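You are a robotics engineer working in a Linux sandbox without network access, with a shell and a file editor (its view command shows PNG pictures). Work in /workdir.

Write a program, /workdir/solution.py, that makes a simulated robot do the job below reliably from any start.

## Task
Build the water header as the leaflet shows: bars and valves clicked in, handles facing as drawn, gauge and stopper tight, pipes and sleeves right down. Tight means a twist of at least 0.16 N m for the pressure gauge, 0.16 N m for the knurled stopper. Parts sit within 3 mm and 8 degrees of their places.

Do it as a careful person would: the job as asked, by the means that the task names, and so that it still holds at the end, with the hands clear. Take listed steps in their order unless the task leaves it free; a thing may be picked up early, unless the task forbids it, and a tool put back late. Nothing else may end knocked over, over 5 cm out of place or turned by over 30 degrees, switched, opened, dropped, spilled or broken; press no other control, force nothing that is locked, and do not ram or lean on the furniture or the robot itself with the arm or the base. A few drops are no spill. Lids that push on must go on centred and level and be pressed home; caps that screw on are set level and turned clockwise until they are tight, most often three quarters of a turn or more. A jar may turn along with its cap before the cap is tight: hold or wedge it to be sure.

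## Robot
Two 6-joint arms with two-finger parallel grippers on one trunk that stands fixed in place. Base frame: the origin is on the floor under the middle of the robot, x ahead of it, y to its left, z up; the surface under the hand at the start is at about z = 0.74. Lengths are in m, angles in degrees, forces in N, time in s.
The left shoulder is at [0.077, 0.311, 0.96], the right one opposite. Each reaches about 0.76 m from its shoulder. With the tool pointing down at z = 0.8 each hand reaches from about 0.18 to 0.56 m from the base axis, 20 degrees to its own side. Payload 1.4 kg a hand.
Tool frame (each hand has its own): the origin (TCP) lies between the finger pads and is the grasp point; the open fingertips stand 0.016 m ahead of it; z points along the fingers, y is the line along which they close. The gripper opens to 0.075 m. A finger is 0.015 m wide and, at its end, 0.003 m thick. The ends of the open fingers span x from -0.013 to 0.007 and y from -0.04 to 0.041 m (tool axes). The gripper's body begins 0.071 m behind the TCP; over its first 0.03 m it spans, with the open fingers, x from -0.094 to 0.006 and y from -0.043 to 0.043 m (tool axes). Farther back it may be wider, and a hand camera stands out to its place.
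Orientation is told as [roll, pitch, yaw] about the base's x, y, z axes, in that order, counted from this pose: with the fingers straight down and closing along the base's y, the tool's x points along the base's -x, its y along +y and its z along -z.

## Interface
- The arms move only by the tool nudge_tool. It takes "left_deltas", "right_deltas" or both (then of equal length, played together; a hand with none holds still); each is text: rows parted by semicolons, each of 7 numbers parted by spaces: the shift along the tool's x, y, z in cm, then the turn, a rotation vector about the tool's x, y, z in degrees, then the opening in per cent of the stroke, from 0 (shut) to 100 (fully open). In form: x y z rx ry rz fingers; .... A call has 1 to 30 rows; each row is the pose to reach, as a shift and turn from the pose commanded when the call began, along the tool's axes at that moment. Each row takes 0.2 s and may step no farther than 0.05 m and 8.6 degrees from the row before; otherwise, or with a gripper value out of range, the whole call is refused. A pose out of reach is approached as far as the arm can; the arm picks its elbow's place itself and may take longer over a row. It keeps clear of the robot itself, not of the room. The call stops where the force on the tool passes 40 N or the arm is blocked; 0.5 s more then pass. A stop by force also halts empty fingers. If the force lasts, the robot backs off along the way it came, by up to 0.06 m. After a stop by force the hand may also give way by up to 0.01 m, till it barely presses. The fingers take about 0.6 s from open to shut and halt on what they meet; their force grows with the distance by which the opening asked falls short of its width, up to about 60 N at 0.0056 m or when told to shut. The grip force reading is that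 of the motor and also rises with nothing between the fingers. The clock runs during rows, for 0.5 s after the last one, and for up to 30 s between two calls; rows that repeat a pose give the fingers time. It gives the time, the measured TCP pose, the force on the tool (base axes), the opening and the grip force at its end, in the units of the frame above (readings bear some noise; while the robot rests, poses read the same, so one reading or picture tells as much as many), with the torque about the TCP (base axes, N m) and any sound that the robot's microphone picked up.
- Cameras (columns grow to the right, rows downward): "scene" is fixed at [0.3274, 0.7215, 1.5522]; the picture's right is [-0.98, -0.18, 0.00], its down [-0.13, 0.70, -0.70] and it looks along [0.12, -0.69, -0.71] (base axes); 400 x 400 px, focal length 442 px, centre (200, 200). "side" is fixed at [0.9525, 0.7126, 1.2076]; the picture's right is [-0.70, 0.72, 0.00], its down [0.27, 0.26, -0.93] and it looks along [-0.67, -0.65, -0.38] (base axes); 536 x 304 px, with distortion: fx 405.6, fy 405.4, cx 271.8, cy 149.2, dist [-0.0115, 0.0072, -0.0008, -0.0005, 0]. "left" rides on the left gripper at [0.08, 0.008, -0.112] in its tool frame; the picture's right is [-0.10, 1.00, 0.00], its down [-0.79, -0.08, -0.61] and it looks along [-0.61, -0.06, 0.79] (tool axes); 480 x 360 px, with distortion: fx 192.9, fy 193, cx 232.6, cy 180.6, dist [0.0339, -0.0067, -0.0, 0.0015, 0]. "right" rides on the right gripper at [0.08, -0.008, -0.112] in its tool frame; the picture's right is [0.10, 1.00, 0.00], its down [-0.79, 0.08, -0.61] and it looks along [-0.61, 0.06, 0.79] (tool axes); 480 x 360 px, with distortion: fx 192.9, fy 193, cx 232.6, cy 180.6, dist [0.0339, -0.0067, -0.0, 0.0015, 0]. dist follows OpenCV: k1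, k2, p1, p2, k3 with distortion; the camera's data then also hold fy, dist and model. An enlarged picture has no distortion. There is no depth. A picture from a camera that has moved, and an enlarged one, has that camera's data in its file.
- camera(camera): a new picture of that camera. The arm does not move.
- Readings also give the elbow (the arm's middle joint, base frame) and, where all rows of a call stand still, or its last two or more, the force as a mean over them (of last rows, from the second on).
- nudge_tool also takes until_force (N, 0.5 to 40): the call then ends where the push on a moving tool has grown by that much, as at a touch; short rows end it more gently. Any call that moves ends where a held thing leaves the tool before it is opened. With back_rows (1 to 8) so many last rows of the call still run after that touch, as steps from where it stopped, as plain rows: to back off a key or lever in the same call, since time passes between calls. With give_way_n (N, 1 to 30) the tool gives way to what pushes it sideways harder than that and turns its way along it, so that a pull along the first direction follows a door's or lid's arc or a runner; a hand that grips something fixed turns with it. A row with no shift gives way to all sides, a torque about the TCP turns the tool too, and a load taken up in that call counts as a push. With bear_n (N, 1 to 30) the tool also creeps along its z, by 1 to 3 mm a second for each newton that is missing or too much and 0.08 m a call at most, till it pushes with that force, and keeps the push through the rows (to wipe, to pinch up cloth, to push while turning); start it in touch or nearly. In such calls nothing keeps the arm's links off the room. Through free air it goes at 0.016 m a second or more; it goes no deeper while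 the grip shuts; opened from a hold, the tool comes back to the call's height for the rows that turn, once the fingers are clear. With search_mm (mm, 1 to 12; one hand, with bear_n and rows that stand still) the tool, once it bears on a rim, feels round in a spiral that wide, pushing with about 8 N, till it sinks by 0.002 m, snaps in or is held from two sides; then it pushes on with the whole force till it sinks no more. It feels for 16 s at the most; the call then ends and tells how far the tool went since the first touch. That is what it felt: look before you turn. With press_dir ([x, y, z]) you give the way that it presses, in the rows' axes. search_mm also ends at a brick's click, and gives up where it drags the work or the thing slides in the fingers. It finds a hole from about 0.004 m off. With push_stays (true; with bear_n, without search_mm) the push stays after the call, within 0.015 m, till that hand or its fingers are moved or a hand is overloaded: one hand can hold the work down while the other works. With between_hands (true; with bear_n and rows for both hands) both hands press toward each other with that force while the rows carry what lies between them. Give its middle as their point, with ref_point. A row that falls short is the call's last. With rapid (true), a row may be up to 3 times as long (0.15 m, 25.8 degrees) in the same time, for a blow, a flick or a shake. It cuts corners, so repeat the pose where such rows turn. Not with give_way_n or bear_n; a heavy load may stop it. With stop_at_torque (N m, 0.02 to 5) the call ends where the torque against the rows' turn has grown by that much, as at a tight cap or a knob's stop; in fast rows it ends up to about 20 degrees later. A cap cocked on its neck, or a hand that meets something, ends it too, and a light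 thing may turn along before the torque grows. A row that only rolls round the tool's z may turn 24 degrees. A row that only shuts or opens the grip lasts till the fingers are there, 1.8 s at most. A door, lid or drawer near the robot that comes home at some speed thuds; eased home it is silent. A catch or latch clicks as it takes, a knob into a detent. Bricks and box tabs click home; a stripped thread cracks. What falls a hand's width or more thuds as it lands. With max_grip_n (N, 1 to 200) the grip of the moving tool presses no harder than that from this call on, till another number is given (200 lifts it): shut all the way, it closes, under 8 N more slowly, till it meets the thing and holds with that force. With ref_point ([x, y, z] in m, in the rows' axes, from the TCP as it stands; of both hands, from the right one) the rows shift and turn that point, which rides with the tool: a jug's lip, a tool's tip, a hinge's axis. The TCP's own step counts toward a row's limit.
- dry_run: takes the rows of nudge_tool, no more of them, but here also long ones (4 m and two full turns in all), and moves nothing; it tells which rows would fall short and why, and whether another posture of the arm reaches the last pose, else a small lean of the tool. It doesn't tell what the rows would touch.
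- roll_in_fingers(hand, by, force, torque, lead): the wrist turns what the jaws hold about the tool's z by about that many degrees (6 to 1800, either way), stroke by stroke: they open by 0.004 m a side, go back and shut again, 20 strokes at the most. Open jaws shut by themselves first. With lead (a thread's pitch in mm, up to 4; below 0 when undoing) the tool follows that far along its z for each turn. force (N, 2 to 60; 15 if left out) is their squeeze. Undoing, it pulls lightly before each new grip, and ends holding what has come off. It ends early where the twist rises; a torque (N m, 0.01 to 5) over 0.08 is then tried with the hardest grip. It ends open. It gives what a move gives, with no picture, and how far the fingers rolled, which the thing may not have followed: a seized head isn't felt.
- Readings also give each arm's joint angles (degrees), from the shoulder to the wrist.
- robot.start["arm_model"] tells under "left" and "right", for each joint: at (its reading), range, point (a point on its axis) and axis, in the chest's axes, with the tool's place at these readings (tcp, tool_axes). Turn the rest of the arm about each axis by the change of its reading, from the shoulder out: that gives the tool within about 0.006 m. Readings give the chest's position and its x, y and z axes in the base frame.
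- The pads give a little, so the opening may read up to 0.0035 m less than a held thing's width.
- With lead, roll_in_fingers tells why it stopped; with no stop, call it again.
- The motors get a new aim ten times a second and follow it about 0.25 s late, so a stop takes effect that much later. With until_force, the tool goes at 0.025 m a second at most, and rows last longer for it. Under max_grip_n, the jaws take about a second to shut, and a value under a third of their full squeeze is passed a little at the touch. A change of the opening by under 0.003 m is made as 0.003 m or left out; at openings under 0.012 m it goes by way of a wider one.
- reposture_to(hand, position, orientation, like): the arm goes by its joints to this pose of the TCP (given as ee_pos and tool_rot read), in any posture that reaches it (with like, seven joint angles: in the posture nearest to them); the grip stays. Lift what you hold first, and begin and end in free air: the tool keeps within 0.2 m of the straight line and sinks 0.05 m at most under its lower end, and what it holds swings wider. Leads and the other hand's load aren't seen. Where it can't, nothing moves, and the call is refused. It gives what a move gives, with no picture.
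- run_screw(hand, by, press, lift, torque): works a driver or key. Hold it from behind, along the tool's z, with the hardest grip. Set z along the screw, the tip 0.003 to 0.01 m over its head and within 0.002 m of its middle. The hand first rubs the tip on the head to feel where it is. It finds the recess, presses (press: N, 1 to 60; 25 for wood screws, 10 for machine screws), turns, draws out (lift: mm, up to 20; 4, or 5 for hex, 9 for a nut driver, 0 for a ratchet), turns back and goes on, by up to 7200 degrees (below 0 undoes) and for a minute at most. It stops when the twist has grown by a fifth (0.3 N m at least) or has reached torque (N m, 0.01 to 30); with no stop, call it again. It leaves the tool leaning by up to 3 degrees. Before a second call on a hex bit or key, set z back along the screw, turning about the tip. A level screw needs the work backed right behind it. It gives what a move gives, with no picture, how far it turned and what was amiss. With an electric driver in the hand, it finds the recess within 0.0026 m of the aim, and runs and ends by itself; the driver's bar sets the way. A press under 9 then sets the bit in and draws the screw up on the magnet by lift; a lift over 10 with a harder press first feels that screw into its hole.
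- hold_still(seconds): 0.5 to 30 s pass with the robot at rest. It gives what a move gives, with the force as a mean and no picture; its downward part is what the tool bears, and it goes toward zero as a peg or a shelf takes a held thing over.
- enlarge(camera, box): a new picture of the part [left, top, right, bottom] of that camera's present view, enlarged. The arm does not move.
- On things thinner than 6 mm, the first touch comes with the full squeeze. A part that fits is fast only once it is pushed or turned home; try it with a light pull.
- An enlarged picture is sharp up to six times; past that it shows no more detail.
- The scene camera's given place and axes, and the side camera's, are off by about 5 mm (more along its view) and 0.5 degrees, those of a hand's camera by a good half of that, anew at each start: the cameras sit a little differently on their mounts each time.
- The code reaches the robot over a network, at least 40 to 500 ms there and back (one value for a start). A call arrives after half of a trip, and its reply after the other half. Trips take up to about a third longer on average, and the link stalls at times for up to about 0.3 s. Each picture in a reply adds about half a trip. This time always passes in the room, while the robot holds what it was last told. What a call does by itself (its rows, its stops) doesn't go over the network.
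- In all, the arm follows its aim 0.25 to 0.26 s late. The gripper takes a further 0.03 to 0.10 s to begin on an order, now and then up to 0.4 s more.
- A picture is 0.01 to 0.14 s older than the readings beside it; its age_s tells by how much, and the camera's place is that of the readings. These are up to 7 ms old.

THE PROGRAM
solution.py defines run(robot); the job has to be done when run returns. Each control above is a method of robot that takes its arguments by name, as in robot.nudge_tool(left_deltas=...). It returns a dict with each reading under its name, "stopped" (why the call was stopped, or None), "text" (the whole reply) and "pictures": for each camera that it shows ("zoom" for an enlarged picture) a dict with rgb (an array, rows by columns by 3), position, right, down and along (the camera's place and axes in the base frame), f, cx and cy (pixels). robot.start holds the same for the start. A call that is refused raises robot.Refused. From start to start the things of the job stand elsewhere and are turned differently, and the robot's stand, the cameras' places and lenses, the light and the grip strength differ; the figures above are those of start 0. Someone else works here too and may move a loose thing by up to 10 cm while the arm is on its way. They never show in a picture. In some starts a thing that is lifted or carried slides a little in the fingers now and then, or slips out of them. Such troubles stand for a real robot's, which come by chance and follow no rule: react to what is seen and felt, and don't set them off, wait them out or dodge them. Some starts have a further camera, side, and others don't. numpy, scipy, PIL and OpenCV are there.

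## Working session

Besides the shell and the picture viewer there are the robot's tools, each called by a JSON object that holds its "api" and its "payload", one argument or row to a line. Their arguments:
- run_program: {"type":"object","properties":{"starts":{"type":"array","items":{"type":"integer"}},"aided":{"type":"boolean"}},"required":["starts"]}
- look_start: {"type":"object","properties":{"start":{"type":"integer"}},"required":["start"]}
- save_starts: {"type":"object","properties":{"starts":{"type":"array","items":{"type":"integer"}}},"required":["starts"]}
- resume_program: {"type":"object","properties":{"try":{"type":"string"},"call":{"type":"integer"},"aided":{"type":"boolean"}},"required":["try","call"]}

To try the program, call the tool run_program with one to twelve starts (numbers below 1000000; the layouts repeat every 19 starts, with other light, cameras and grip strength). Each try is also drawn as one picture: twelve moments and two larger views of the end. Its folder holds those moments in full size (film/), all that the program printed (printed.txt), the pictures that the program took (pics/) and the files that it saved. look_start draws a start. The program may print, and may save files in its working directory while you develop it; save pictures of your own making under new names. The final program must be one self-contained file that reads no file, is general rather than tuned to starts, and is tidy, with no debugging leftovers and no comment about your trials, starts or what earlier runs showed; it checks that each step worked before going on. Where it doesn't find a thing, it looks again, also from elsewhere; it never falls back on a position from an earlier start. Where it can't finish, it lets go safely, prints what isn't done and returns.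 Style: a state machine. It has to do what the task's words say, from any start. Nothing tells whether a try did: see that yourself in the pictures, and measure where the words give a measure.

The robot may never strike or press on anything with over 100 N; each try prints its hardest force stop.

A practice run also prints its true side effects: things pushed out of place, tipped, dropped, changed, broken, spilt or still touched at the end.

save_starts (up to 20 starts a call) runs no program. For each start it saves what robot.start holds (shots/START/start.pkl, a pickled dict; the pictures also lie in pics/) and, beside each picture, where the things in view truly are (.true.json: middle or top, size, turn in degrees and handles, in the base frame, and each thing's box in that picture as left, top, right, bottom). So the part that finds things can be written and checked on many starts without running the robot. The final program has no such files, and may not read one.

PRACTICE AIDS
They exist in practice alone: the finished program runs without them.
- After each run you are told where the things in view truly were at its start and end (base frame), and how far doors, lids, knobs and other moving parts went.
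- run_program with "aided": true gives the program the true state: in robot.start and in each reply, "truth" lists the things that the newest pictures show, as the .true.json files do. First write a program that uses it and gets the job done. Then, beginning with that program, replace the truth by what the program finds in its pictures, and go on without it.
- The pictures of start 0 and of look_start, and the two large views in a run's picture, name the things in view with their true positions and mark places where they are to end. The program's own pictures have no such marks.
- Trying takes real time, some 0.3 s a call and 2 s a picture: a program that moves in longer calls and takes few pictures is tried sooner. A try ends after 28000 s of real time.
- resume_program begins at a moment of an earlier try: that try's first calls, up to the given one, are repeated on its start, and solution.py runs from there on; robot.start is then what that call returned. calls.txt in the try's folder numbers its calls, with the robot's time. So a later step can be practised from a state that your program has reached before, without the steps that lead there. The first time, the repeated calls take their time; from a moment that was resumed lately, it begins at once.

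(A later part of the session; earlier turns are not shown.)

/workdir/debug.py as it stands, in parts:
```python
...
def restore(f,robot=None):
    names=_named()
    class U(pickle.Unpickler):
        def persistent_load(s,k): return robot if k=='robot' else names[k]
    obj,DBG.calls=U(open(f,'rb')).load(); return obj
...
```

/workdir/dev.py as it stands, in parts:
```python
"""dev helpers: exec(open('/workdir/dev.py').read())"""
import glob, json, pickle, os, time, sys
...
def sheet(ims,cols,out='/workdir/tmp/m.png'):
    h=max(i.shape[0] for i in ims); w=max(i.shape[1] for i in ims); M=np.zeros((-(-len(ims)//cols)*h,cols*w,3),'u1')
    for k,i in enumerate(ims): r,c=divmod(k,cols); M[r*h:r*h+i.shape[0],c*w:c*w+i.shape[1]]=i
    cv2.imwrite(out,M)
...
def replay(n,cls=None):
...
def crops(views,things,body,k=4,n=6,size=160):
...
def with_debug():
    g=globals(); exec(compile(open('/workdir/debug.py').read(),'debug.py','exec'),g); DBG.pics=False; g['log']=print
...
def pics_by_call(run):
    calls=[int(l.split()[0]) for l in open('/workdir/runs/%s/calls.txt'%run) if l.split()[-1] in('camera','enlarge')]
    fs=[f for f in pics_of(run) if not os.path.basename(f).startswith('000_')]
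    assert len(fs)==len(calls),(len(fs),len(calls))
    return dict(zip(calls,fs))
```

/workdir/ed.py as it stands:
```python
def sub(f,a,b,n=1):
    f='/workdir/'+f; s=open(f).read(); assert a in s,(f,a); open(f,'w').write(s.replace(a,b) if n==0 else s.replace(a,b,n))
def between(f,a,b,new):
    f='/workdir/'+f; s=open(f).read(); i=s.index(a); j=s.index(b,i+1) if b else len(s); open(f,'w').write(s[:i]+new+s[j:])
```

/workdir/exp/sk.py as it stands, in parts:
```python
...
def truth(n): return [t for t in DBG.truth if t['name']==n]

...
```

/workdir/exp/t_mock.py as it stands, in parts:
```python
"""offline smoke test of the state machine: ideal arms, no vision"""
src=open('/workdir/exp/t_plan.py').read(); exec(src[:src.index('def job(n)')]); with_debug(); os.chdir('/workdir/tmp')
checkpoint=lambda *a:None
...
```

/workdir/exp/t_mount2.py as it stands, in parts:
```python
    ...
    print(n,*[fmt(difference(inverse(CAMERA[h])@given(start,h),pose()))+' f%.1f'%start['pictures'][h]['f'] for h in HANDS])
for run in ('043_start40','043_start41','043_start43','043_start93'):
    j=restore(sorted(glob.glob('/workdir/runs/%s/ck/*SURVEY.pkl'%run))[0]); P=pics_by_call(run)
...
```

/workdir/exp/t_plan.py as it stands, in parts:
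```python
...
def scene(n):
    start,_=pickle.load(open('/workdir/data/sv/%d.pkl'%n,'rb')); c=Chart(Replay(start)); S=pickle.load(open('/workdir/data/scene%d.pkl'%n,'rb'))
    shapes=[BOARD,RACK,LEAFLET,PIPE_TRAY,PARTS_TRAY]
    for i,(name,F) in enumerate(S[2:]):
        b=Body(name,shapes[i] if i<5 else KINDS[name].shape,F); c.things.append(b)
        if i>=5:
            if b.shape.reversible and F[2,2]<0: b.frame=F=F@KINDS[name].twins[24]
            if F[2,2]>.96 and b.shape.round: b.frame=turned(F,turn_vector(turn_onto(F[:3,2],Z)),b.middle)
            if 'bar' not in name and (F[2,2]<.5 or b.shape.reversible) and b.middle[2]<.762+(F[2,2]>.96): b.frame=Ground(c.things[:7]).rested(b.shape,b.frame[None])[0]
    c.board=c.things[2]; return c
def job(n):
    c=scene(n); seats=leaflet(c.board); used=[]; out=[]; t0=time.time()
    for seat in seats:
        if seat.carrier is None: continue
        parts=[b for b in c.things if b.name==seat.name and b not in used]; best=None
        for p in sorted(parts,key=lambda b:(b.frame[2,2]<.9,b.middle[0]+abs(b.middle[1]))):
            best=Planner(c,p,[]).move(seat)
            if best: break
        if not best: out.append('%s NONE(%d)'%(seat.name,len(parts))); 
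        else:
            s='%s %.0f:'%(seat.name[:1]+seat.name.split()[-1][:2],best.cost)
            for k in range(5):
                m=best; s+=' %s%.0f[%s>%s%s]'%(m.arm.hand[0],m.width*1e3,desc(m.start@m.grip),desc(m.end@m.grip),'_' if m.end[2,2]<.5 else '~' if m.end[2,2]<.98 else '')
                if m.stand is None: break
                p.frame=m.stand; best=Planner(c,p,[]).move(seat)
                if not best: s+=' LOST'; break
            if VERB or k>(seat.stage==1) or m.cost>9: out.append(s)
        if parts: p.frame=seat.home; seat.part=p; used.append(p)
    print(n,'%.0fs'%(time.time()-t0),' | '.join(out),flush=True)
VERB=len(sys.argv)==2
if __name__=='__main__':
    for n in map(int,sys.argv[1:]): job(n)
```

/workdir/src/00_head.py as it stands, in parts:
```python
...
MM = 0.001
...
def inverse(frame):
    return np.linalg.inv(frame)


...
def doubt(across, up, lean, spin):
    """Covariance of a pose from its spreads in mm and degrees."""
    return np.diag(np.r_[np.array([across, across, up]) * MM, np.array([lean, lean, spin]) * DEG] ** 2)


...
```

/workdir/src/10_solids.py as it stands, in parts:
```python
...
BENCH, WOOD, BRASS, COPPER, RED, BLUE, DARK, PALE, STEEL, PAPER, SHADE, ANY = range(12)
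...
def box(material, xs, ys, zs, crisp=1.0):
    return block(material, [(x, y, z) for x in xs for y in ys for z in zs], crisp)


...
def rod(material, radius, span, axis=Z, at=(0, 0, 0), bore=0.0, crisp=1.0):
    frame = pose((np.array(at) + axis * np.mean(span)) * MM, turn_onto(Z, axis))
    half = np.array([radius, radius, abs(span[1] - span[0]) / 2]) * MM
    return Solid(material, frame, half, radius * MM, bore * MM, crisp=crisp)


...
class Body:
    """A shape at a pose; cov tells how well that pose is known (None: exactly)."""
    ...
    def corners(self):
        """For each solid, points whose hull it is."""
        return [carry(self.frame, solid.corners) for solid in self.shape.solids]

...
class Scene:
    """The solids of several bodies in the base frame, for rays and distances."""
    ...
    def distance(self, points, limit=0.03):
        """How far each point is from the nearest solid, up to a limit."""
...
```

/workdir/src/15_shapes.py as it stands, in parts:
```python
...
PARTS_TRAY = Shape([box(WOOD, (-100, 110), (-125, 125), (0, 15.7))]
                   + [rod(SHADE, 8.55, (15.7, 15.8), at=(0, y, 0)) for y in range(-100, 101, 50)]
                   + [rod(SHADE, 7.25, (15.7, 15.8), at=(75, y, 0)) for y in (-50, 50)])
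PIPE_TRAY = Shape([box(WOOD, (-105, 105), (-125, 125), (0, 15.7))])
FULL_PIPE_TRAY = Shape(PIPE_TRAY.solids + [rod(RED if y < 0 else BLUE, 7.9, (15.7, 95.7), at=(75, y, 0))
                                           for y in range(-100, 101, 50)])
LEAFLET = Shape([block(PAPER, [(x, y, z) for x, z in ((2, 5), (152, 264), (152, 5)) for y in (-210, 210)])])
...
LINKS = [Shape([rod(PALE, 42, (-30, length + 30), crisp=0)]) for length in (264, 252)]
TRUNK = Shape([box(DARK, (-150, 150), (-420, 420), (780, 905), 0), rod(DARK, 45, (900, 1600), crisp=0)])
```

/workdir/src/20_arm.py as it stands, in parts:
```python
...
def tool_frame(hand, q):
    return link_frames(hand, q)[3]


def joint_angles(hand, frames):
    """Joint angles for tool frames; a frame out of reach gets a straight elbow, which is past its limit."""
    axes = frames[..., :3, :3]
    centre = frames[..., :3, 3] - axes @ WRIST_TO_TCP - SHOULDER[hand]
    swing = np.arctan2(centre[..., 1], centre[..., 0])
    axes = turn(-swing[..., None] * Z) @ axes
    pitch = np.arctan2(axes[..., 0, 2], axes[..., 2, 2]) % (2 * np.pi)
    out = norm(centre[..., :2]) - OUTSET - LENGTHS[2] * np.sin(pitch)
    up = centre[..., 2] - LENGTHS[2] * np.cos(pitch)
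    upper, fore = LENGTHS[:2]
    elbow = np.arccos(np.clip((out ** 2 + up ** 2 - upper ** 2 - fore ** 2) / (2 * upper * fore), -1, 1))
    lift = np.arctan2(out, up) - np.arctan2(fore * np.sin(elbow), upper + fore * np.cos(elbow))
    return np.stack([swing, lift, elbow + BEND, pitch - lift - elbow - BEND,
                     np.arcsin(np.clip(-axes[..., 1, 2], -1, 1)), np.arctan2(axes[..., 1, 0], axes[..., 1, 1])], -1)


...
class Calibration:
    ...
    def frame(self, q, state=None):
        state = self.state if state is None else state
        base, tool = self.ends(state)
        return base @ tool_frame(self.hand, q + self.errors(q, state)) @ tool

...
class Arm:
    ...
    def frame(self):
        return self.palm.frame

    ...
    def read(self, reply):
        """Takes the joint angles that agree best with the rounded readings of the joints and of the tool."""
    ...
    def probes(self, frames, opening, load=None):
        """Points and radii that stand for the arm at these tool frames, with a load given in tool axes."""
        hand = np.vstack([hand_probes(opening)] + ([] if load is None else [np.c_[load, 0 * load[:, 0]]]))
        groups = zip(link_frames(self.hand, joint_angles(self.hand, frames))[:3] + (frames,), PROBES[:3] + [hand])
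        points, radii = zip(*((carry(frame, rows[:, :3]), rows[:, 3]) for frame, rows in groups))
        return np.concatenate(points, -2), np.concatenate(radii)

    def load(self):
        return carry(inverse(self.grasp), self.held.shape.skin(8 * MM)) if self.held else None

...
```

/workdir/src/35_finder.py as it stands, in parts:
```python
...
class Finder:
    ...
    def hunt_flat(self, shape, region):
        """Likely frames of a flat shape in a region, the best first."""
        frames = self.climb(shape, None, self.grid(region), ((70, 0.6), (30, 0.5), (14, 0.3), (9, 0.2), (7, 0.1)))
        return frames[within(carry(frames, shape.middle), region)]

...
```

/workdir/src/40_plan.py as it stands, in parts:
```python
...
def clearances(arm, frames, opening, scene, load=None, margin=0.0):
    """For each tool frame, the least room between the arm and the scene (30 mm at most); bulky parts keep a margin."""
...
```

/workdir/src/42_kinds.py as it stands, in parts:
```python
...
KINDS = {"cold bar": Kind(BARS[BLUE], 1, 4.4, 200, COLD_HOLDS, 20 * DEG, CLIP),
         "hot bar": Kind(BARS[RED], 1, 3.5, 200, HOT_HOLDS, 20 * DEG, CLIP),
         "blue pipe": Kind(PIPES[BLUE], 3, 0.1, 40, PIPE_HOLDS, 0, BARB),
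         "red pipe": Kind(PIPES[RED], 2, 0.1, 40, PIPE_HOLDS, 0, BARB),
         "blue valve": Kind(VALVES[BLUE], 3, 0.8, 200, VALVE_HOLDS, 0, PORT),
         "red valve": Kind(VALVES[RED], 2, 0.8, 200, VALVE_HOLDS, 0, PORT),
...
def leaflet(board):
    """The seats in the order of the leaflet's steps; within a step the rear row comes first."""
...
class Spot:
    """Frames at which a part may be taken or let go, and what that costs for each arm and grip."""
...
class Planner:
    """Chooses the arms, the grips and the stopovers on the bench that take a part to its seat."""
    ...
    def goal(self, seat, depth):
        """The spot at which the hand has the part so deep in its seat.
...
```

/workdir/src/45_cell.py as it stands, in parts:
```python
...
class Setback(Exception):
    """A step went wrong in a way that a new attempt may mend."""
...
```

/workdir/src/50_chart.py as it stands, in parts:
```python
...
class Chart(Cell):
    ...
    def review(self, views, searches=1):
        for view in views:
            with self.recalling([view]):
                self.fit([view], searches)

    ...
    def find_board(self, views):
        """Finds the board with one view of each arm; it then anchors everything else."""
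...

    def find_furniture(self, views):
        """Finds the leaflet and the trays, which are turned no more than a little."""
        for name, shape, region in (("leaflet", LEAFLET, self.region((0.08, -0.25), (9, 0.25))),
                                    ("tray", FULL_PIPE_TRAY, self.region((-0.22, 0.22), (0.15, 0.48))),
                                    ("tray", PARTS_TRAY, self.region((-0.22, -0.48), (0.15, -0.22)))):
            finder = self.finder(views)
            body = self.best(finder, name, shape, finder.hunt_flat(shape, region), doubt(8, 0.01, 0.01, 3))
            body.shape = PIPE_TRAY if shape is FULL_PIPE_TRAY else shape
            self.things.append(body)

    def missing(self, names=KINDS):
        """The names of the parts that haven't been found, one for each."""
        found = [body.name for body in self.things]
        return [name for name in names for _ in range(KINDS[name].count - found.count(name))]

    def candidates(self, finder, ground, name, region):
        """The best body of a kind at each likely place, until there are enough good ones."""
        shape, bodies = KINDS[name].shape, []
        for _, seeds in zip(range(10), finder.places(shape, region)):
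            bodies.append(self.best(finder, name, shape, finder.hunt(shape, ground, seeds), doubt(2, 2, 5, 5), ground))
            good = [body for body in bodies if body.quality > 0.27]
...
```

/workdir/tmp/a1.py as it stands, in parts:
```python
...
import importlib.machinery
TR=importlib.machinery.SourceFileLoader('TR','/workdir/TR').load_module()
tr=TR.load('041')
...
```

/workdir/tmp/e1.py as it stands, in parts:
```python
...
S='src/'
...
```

```bash
cd /workdir; time ./T exp/t_plan.py | cut -c1-520; python - <<'E'
import pickle
T=pickle.load(open('/workdir/data/truth.pkl','rb'))
for n in range(19):
    print(n,' | '.join('%s(%.0f %.0f %.0f y%.0f t%.0f)'%(t['name'].split()[0]+' '+t['name'].split()[-1],*[1e3*x for x in t['centre']],t['yaw'],t['tilt']) for t in T[n] if ('bar' not in t['name']) and (t['tilt']>5 or ('sleeve' in t['name'] and t['centre'][2]<.755))))
E
```

```text
0 40s rva 10: r11[a-15 t37>a-75 t-50] l24[a-90 t35>a-2 t35] | bva 17: r24[a149 t-18>a180 t0_] l24[a90 t-30>a-60 t60] r24[a-45 t10>a13 t10]
1 44s hba 14: l28[a-79 t8>a-60 t10_] r24[a-150 t-10>a90 t60~] l24[a-120 t25>a-30 t25] | rva 11: r11[a-2 t38>a-75 t-50] l24[a-90 t30>a-0 t30] | ssl 9: r19[a89 t25>a30 t3~] l19[a-60 t30>a-15 t30]
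2 15s 
3 20s sleeve NONE(1)
4 36s hba 14: l28[a-154 t1>a60 t0_] r24[a60 t50>a150 t-40] l24[a-60 t25>a-31 t25] | rva 20: r24[a-63 t-24>a-150 t-20_] l24[a30 t-30>a-60 t60] l24[a-60 t30>a-1 t30] | ssl 9: r19[a90 t-10>a-150 t-10] l19[a-60 t30>a-16 t30]
5 26s rva 13: r11[a19 t51>a-75 t-40] l24[a-150 t30>a-1 t30]
6 30s stopper NONE(1) | rva 13: r11[a-28 t30>a105 t-60] r24[a45 t35>a16 t35]
7 36s hba 18: l28[a-98 t10>a-60 t10_] r24[a-150 t-10>a90 t60~] l24[a-120 t25>a-30 t25] | rva 22: r16[a-42 t31>a90 t30_] r11[a-90 t-30>a60 t60] l24[a-30 t30>a0 t30] | bva 7: r24[a-73 t20>a60 t10] l24[a-105 t10>a-15 t10]
8 24s rva 5: r24[a16 t10>a-15 t10] l24[a-45 t30>a-14 t30] | rva 22: r16[a-70 t-19>a120 t-20_] r11[a-60 t-30>a60 t60] l24[a-30 t35>a1 t35] | bva 8: r24[a68 t27>a90 t60] l24[a-120 t20>a1 t20]
9 31s rva 11: r11[a-7 t39>a-45 t-50] l24[a-60 t25>a-0 t25]
10 27s rva 25: r11[a-33 t25>a-11 t31_] r11[a-120 t-30>a60 t60] r24[a-15 t25>a13 t25]
11 28s hba 13: l28[a-159 t2>a60 t0_] r24[a60 t50>a150 t-40] l24[a-60 t20>a-31 t20] | ssl 8: r19[a75 t15>a30 t15] l19[a-60 t30>a-16 t30] | sleeve NONE(1)
12 22s rva 24: r16[a-40 t-17>a-0 t30_] l24[a90 t-30>a-60 t60] l24[a-60 t30>a0 t30]
13 34s rva 13: r11[a-28 t30>a-45 t-60] l24[a-120 t30>a0 t30]
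14 22s rva 11: r11[a-40 t39>a-45 t-50] r24[a-45 t25>a16 t25] | sleeve NONE(0)
15 27s hba 20: l24[a1 t9>a-90 t10_] r24[a90 t50>a150 t-40] l24[a-60 t25>a-29 t25] | rva 22: r11[a-97 t27>a60 t20_] l24[a-120 t-35>a-60 t55] l24[a-60 t30>a1 t30]
16 42s hba 13: l28[a109 t0>a60 t0_] r24[a60 t50>a150 t-40] l24[a-60 t20>a-27 t20] | cba 13: l28[a63 t17>a-60 t10_] l24[a-150 t40>a-150 t-30~] l24[a-0 t10>a-27 t10] | rva 13: r11[a-11 t30>a-45 t-60] l24[a-120 t25>a3 t25] | ssl 11: r19[a133 t-4>a-60 t0_] r19[a-150 t-15>a48 t75]
17 19s rva 5: r24[a179 t0>a0 t0] l24[a-45 t30>a-16 t30] | rva 16: r11[a7 t-41>a45 t60] l24[a0 t35>a-1 t35]
18 29s rva 15: r11[a-46 t34>a-60 t-60] l24[a-60 t30>a1 t30]
0 blue valve(488 -188 760 y-3 t81)
1 copper sleeve(444 -407 749 y-28 t90) | copper sleeve(468 -128 748 y88 t0)
2 
3 
4 copper sleeve(451 -130 748 y7 t0)
5 copper sleeve(432 -410 749 y-178 t90)
6 
7 copper sleeve(394 -390 749 y-15 t90) | blue valve(485 -120 775 y73 t12)
8 blue valve(587 -62 768 y-159 t35)
9 
10 copper sleeve(469 -517 748 y121 t0)
11 copper sleeve(335 -356 749 y165 t90) | copper sleeve(457 -101 748 y101 t0)
12 
13 copper sleeve(419 -118 763 y-140 t20)
14 copper sleeve(342 -488 748 y176 t0) | copper sleeve(347 -205 749 y179 t90)
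15 
16 copper sleeve(453 -357 750 y-13 t90) | red valve(622 -382 753 y65 t90)
17 
18 copper sleeve(445 -399 748 y-102 t0) | red valve(562 -443 757 y25 t90)
real	4m48.659s
user	8m56.616s
sys	0m10.774s
```

```bash
cd /workdir; cat > exp/t_map.py <<'E'
src=open('/workdir/exp/t_plan.py').read(); exec(src[:src.index('def job(n)')])
COL={WOOD:(120,170,200),BRASS:(40,170,200),COPPER:(40,90,220),RED:(30,30,200),BLUE:(200,90,30),DARK:(40,40,40),PALE:(230,230,230),STEEL:(160,160,160),PAPER:(250,250,250),SHADE:(20,20,20)}
def topmap(things,text='',lo=(.2,-.6),hi=(.8,.05),k=640):
    im=np.full((int((hi[0]-lo[0])*k),int((hi[1]-lo[1])*k),3),(60,80,110),'u1')
    items=[(c[:,2].max(),c,m) for b in things if b.name not in('bench','trunk') for c,m in zip(b.corners(),b.shape.material)]
    for z,c,m in sorted(items,key=lambda x:x[0]):
        p=np.c_[(hi[1]-c[:,1])*k,(hi[0]-c[:,0])*k]; cv2.fillConvexPoly(im,cv2.convexHull((p*16).astype(np.int32)),COL.get(m,(0,255,0)),cv2.LINE_AA,4)
    cv2.putText(im,text,(3,16),0,.6,(255,255,255)); return im
if __name__=='__main__':
    sheet([topmap(scene(n).things,str(n)) for n in map(int,sys.argv[1:])],3)
E
python exp/t_map.py 3 6 7 8 10 11 12 15 16
```

```text
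(no output)
```

View /workdir/tmp/m.png

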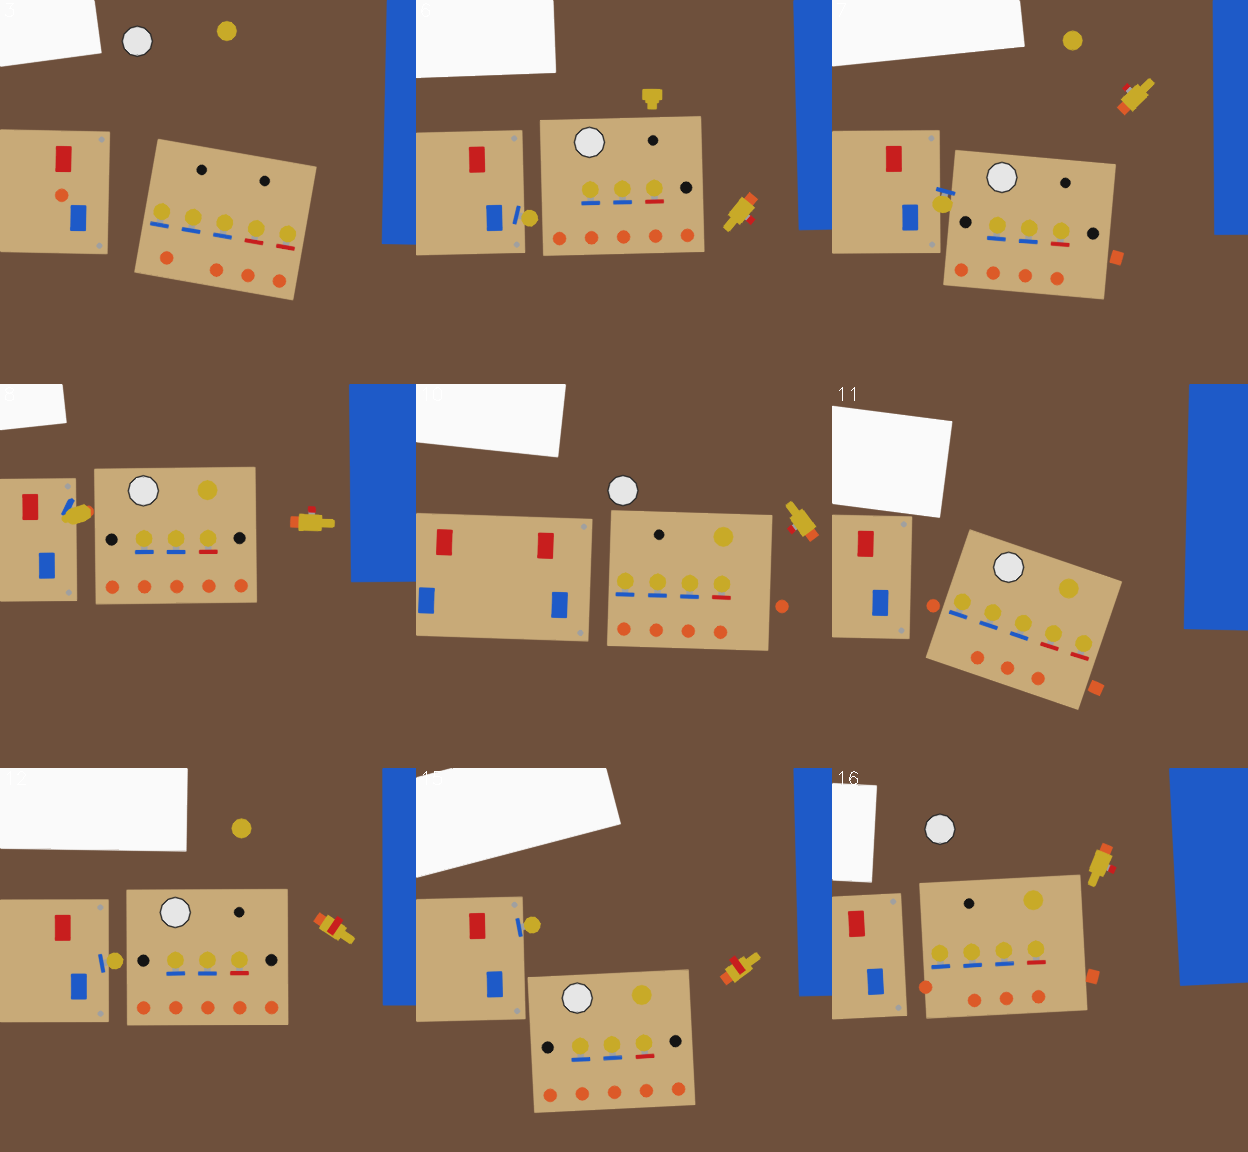

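```bash
cd /workdir; cat > tmp/a.py <<'E'
exec(open('/workdir/dev.py').read())
ims=[]
for n,name,i in((6,'stopper',0),(11,'sleeve',None),(7,'sleeve',None),(16,'sleeve',None)):
    c,V=replay(n,Chart); S=V['survey']
    c.find_board([S[0],S[9]]); c.review([S[i+9*k] for i in (0,1,8,6,3,2,7) for k in (0,1)],2)
    T=pickle.load(open('/workdir/data/scene%d.pkl'%n,'rb')); F0=[F for a,F in T if a=='board'][0]
    Fs=[c.board.frame@inverse(F0)@F for a,F in T if a==name and abs(F[2,2])<.7]
    b=Body(name,KINDS[name].shape,Fs[0]); print(n,b.middle)
    b.shape=copy(b.shape); b.shape.size*=1.8
    ims+=crops(S,c.things,b,n=5,size=220)
sheet(ims,5)
E
python tmp/a.py
```

```text
6 [ 0.65 -0.32  0.75]
11 [ 0.33 -0.36  0.75]
7 [ 0.4  -0.39  0.75]
16 [ 0.46 -0.36  0.75]
```

View /workdir/tmp/m.png

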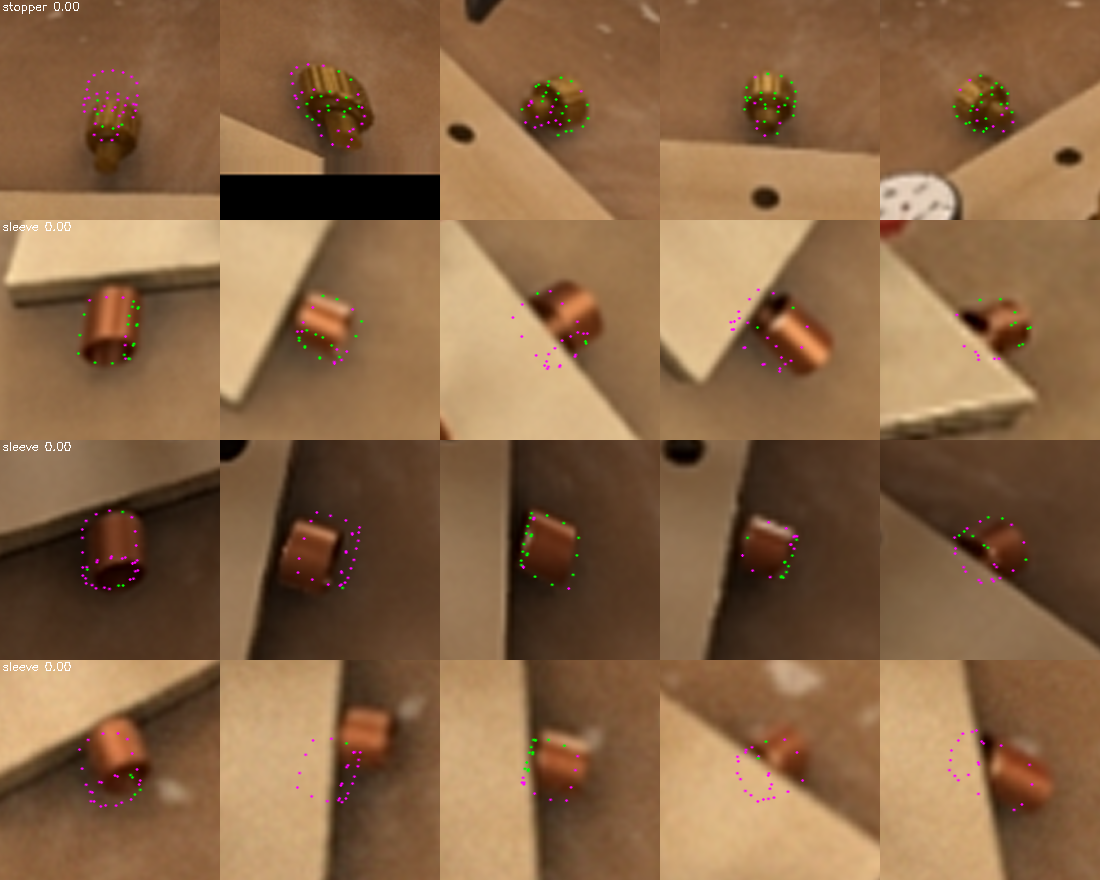

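```bash
cd /workdir; ./TR 044_start52 630 637; grep -n "^\[635" runs/044_start52/log.txt | cut -c1-700; V=2 ./S 044_start39 211 232 | cut -c1-200; grep -n "lane" runs/044_start39/log.txt | sed -n 7,11p; cat > tmp/a.py <<'E'
exec(open('/workdir/dev.py').read()); with_debug()
P=pics_by_call('044_start39'); print([ (k,os.path.basename(P[k])) for k in P if 211<k<=232])
E
python tmp/a.py; ls runs/044_start39/fit | grep "^02[12]"
```

```text
630 r tap   pk    . -0.3 -0.2 -0.2  2.3  3.8 |mv  0.01  0.04 -0.60  0.27  0.68  1.43 |lag    . -0.1  0.5 -0.5 -0.1    . right joints allow a turn about the tool's z of: [90.0, -140
631 r tap   pk    . -0.3  0.1  1.3    .  1.5 |mv -0.03 -0.04  0.11  0.48 -0.04  0.11 |lag    .    .  0.1 -0.8  0.1  0.2 right joints allow a turn about the tool's z of: [90.0, -140
632 r tap   pk    . -0.3  0.1 -2.6    .  1.7 |mv  0.01 -0.01 -0.04 -0.45 -0.02  0.18 |lag -0.1 -0.1  0.3 -0.5  0.1  0.2 right joints allow a turn about the tool's z of: [90.0, -140
635 r swing pk                               |mv  0.04  3.25 -1.30  0.74 -0.17 -0.02 |lag -0.1  1.1  1.5 -1.3  0.2  0.2 right joints allow a turn about the tool's z of: [90.0, -140 stopped in row 2 (right hand): the force on the tool passed 
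272:[635 955s r1013]    call nudge_tool right {} F [9.4, 6.1, 3.6] w 0.0222 | stopped in row 2 (right hand): the force on the tool passed its limit at 40 N (the readings are from after the stop); the commanded pose is now the measured one
273:[635 955s r1013]   swing 3.0 F [9.4 6.1 3.6]
== 044_start39 EX T s.69/1617 (.0 .2 d18.6 r-.1 .0 -.1) T
211 314s cold bar(351 250 753 t90) l c8.4 w24 -158/10>-0/60 BENCH:
  216 track cold bar sup .68 seen 840 [-.5 -.1 .3] mm [-.2 .5 .1] deg
  218 track cold bar sup .74 seen 803 [ . -.1 -.2] mm [-.1 .3 -. ] deg CI [-6.2 -0.1 22.5] 
  224 track cold bar sup .70 seen 857 [.3 .1 .5] mm [ . .1 -.1] deg
  227 track cold bar sup .72 seen 810 [-.3 -. -.1] mm [-.1 .1 . ] deg CI [-2.9 0.7 22. ] 
232 351s r383 *** SETBACK the fingers don't get round the cold bar
232 351s r383 RECOVER
232 351s r383 SURVEY
  File "solution.py", line 2934, in run
    while job.state is not State.DONE and not (DBG.stop and DBG.stop(job)): job.step()
                                                                            ~~~~~~~~^^
  File "solution.py", line 2927, in _dstep
    _step(self)
    ~~~~~^^^^^^
  File "solution.py", line 2590, in step
    self.state = getattr(self, "on_" + self.state.name.lower())()
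                 ~~~~~~~~~~~~~~~~~~~~~~~~~~~~~~~~~~~~~~~~~~~~~~^^
  File "solution.py", line 2674, in on_survey
    self.find_furniture(views)
    ~~~~~~~~~~~~~~~~~~~^^^^^^^
  File "solution.py", line 2149, in find_furniture
    body.shape = PIPE_TRAY if shape is FULL_PIPE_TRAY else shape
    ^^^^^^^^^^
AttributeError: 'NoneType' object has no attribute 'shape' and no __dict__ for setting new attributes

47:[133 240s r265]   lane [ 0.  0. 35.] open 46
88:[206 310s r346]   lane [ 0.  0. 25.] open 46
93:[212 327s r363]   lane [ 0.  0. 35.] open 40
106:[270 419s r460]   lane [ 0.  0. 35.] open 40
118:[294 478s r503]   lane [ 0.  0. 35.] open 46
[(215, '245_left.png'), (216, '246_zoom.png'), (218, '248_zoom.png'), (224, '254_zoom.png'), (227, '258_zoom.png')]
0211_0.jpg
0211_1.jpg
0215_0.jpg
0216_0.jpg
0218_0.jpg
0224_0.jpg
0227_0.jpg
```

```bash
cd /workdir; f=runs/044_start39/fit; ./M 2 1.2 $f/0215_0.jpg $f/0216_0.jpg $f/0218_0.jpg $f/0227_0.jpg; ./TR 044_start39 213 232 | cut -c1-125
```

```text
214 l follo pk                               |mv 30.72 -32.01 79.21 -18.92  1.85 -21.20 |lag -0.1  0.8  1.0 -1.1  0.6 -0.6 le
217 l follo pk                               |mv -0.17  1.63  1.12 -1.29 -0.19  0.07 |lag -0.3  3.9  1.2 -4.9 -0.5 -0.1 left 
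219 l tap   pk    .  3.3 -0.3 -3.9  0.1 -2.0 |mv  0.08  0.05 -0.37  0.64  0.17     . |lag -0.1  0.9    . -1.6    . -0.3 left 
220 l tap   pk    .  3.5    . -3.9  0.1 -1.9 |mv     . -0.01  0.01  0.12 -0.02 -0.09 |lag    .  0.9    . -1.1  0.2 -0.1 left 
221 l tap   pk    .  3.8    . -3.9  0.1 -2.0 |mv -0.05  0.08 -0.10  0.11  0.03 -0.07 |lag    .  0.8  0.1 -1.1  0.1 -0.1 left 
222 l tap   pk    .  4.0    . -3.9  0.1 -2.0 |mv -0.01  0.14 -0.18  0.22     . -0.10 |lag    .  0.7  0.2 -1.2  0.1    . left 
223 l follo pk                               |mv  0.01 -4.33 -1.72  6.69     . -0.01 |lag    . -1.9 -1.1  1.3  0.1    . left 
225 l follo pk                               |mv -0.17  2.17  1.61 -5.50 -0.08  0.33 |lag -0.3  1.0  0.7 -0.6 -0.5  0.6 left 
226 l follo pk                               |mv  0.03  1.67  0.99 -3.21  0.05 -0.25 |lag -0.3  4.1  1.0 -3.6  0.1 -0.5 left 
228 l tap   pk    .  4.3    . -3.9 -1.0    . |mv  0.11  0.15 -0.48  0.71  0.03  0.06 |lag -0.1  0.9  0.5 -1.6  0.1    . left 
229 l tap   pk -0.5  4.6  0.3 -3.8 -1.1 -1.5 |mv  0.15 -0.01 -0.08  0.31  0.04  0.03 |lag -0.2  1.0  0.4 -1.2  0.1    . left 
230 l tap   pk -0.6  4.8  0.3 -3.9  0.1    . |mv  0.11  0.15 -0.19  0.20  0.05  0.11 |lag -0.2  0.9  0.5 -1.2  0.1 -0.1 left 
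231 l tap   pk -0.7  5.1  0.5 -3.9  0.1    . |mv -0.01  0.16 -0.19  0.19  0.04     . |lag -0.1  0.9  0.7 -1.2  0.1    . left 
232 l follo pk                               |mv -0.02 -4.58 -1.19  6.80  0.08 -0.02 |lag    . -1.7 -1.1  1.1  0.1    . left 
```

View /workdir/tmp/m.png

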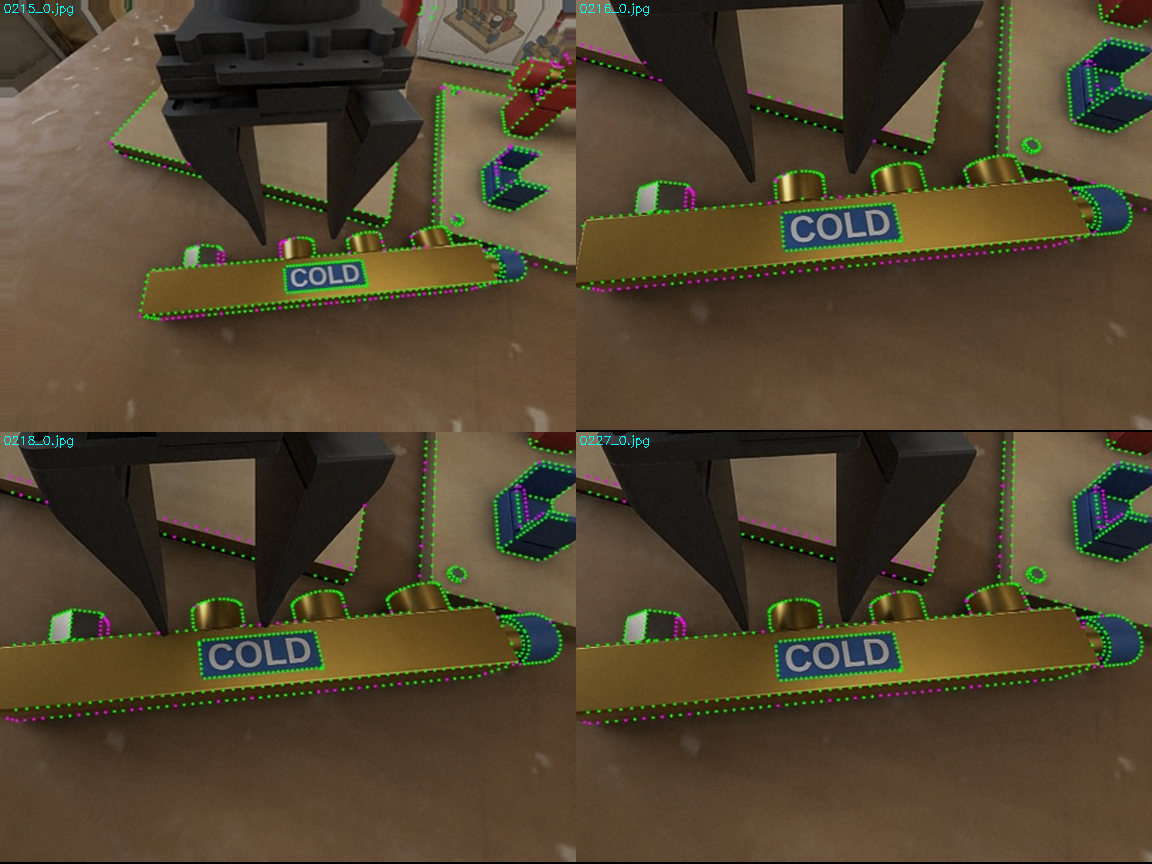

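```bash
cd /workdir; cat > tmp/a.py <<'E'
src=open('/workdir/exp/t_plan.py').read(); exec(src[:src.index('def job(n)')]); d2=desc; with_debug()
exec(open('/workdir/TR').read().split("if __name__")[0].split('\n',1)[1])
j=restore('/workdir/runs/044_start52/ck/1260_RECOVER.pkl')
r=[r for r in load('044_start52') if r['n']==1260][0]; a=j.arms[0]; tr=Scene([j.things[1]])
for q in list(r['aims'][-4:])+[r['q1']]:
    T=tool_frame('left',q); p,rad=a.probes(T[None],.034); d=tr.distance(p[0],.1)-rad; i=d.argmin(); print(round(d[i]/MM,1),p[0,i],rad[i],'true',round(clearances(a,a.model.frame(q)[None],.034,tr)[0]/MM,1))
print(len(r['aims']))
# closest approach without OOR in all runs
for run in ('044_start39','044_start46','044_start52','044_start62','043_start40','043_start41','043_start43','043_start93'):
    best=[]
    for r in load(run):
        a=j.arms[r['hand']=='right']; T=tool_frame(r['hand'],r['aims'][-1:]); best.append((round(clearances(a,T,.04,tr)[0]/MM,1),r['n'],any('out of reach' in t for t in r['text'])))
    print(run,sorted(best)[:3],[b for b in best if b[2]])
c=scene(6); seats=leaflet(c.board)
for s in seats[:2]: s.part=[b for b in c.things if b.name==s.name][0]; s.part.frame=s.home
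seat=[s for s in seats if s.name=='stopper'][0]; b=[b for b in c.things if b.name=='stopper'][0]; print(b.frame)
p=Planner(c,b,[]); st=Spot(p,b.frame@p.kind.twins,exact=True); print(np.isfinite(st.table).sum(), st.table.min()); st=Spot(p,b.frame@p.kind.twins); print(np.isfinite(st.table).sum(), st.table.min()); print(p.goal(seat,.01).giving.min())
E
python tmp/a.py
```

```text
4.0 [ 0.2 -0.1  0.8] 0.004 true 12.3
-0.4 [ 0.2 -0.1  0.8] 0.004 true 8.1
-4.8 [ 0.1 -0.1  0.8] 0.004 true 4.0
-4.8 [ 0.1 -0.1  0.8] 0.004 true 4.0
8.0 [ 0.2 -0.1  0.8] 0.004 true 15.9
21
044_start39 [(np.float64(15.4), 992, False), (np.float64(16.0), 993, False), (np.float64(17.8), 294, False)] []
044_start46 [(np.float64(21.8), 155, False), (np.float64(25.8), 158, False), (np.float64(27.0), 161, False)] []
044_start52 [(np.float64(-4.8), 1260, True), (np.float64(13.4), 1047, False), (np.float64(15.3), 1050, False)] [(np.float64(-4.8), 1260, True)]
044_start62 [(np.float64(7.2), 125, False), (np.float64(12.7), 126, False), (np.float64(17.9), 192, False)] []
043_start40 [(np.float64(10.7), 102, False), (np.float64(28.6), 125, False), (np.float64(30.0), 2, False)] [(np.float64(30.0), 935, True), (np.float64(30.0), 939, True), (np.float64(30.0), 943, True)]
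043_start41 [(np.float64(10.4), 559, False), (np.float64(14.2), 564, False), (np.float64(15.7), 562, False)] []
043_start43 [(np.float64(13.0), 486, False), (np.float64(20.2), 491, False), (np.float64(20.4), 489, False)] []
043_start93 [(np.float64(5.0), 138, False), (np.float64(5.6), 136, False), (np.float64(6.2), 135, False)] []
[[-0.0 -0.0  1.0  0.6]
 [ 0.8 -0.5 -0.0 -0.3]
 [ 0.5  0.8  0.0  0.8]
 [ 0.0  0.0  0.0  1.0]]
0 inf
18 1.2110463632132
0.5559586836919606
```

```bash
cd /workdir; cat > tmp/e.py <<'E'
exec(open('/workdir/ed.py').read())
# trunk
sub('src/15_shapes.py','box(DARK, (-150, 150), (-420, 420), (780, 905), 0), rod(DARK, 45, (900, 1600), crisp=0)','box(DARK, (-165, 165), (-420, 420), (775, 912), 0), rod(DARK, 55, (900, 1600), crisp=0)')
# furniture
between('src/50_chart.py','    def find_furniture','    def missing','''    def find_furniture(self, views):
        """Finds the leaflet and the trays, which are turned no more than a little; known ones are sought where they were."""
        pipe_tray = PIPE_TRAY if self.furniture else FULL_PIPE_TRAY
        pieces = (("leaflet", LEAFLET, self.region((0.08, -0.25), (9, 0.25))),
                  ("tray", pipe_tray, self.region((-0.22, 0.22), (0.15, 0.48))),
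                  ("tray", PARTS_TRAY, self.region((-0.22, -0.48), (0.15, -0.22))))
        found = []
        for (name, shape, region), known in zip_longest(pieces, self.furniture):
            finder, frames, cov = self.finder(views, found), [known.frame] if known else [], doubt(8, 0.01, 0.01, 3)
            body = self.best(finder, name, shape, frames, cov)
            if not body or body.support < 0.85 * known.quality:
                body = self.best(finder, name, shape, frames + list(finder.hunt_flat(shape, region)), cov)
            if not body:
                raise Setback("the %s isn't in sight" % name)
            body.shape, body.quality = PIPE_TRAY if shape is FULL_PIPE_TRAY else shape, body.support
            found.append(body)
        self.furniture = found
        self.things += found

''')
E
grep -n "self.finder(" src/*.py
```

```text
src/50_chart.py:104:            finder = self.finder(views)
src/50_chart.py:139:        finder, ground, names, pool = self.finder(views), Ground(self.things), list(KINDS), []
```

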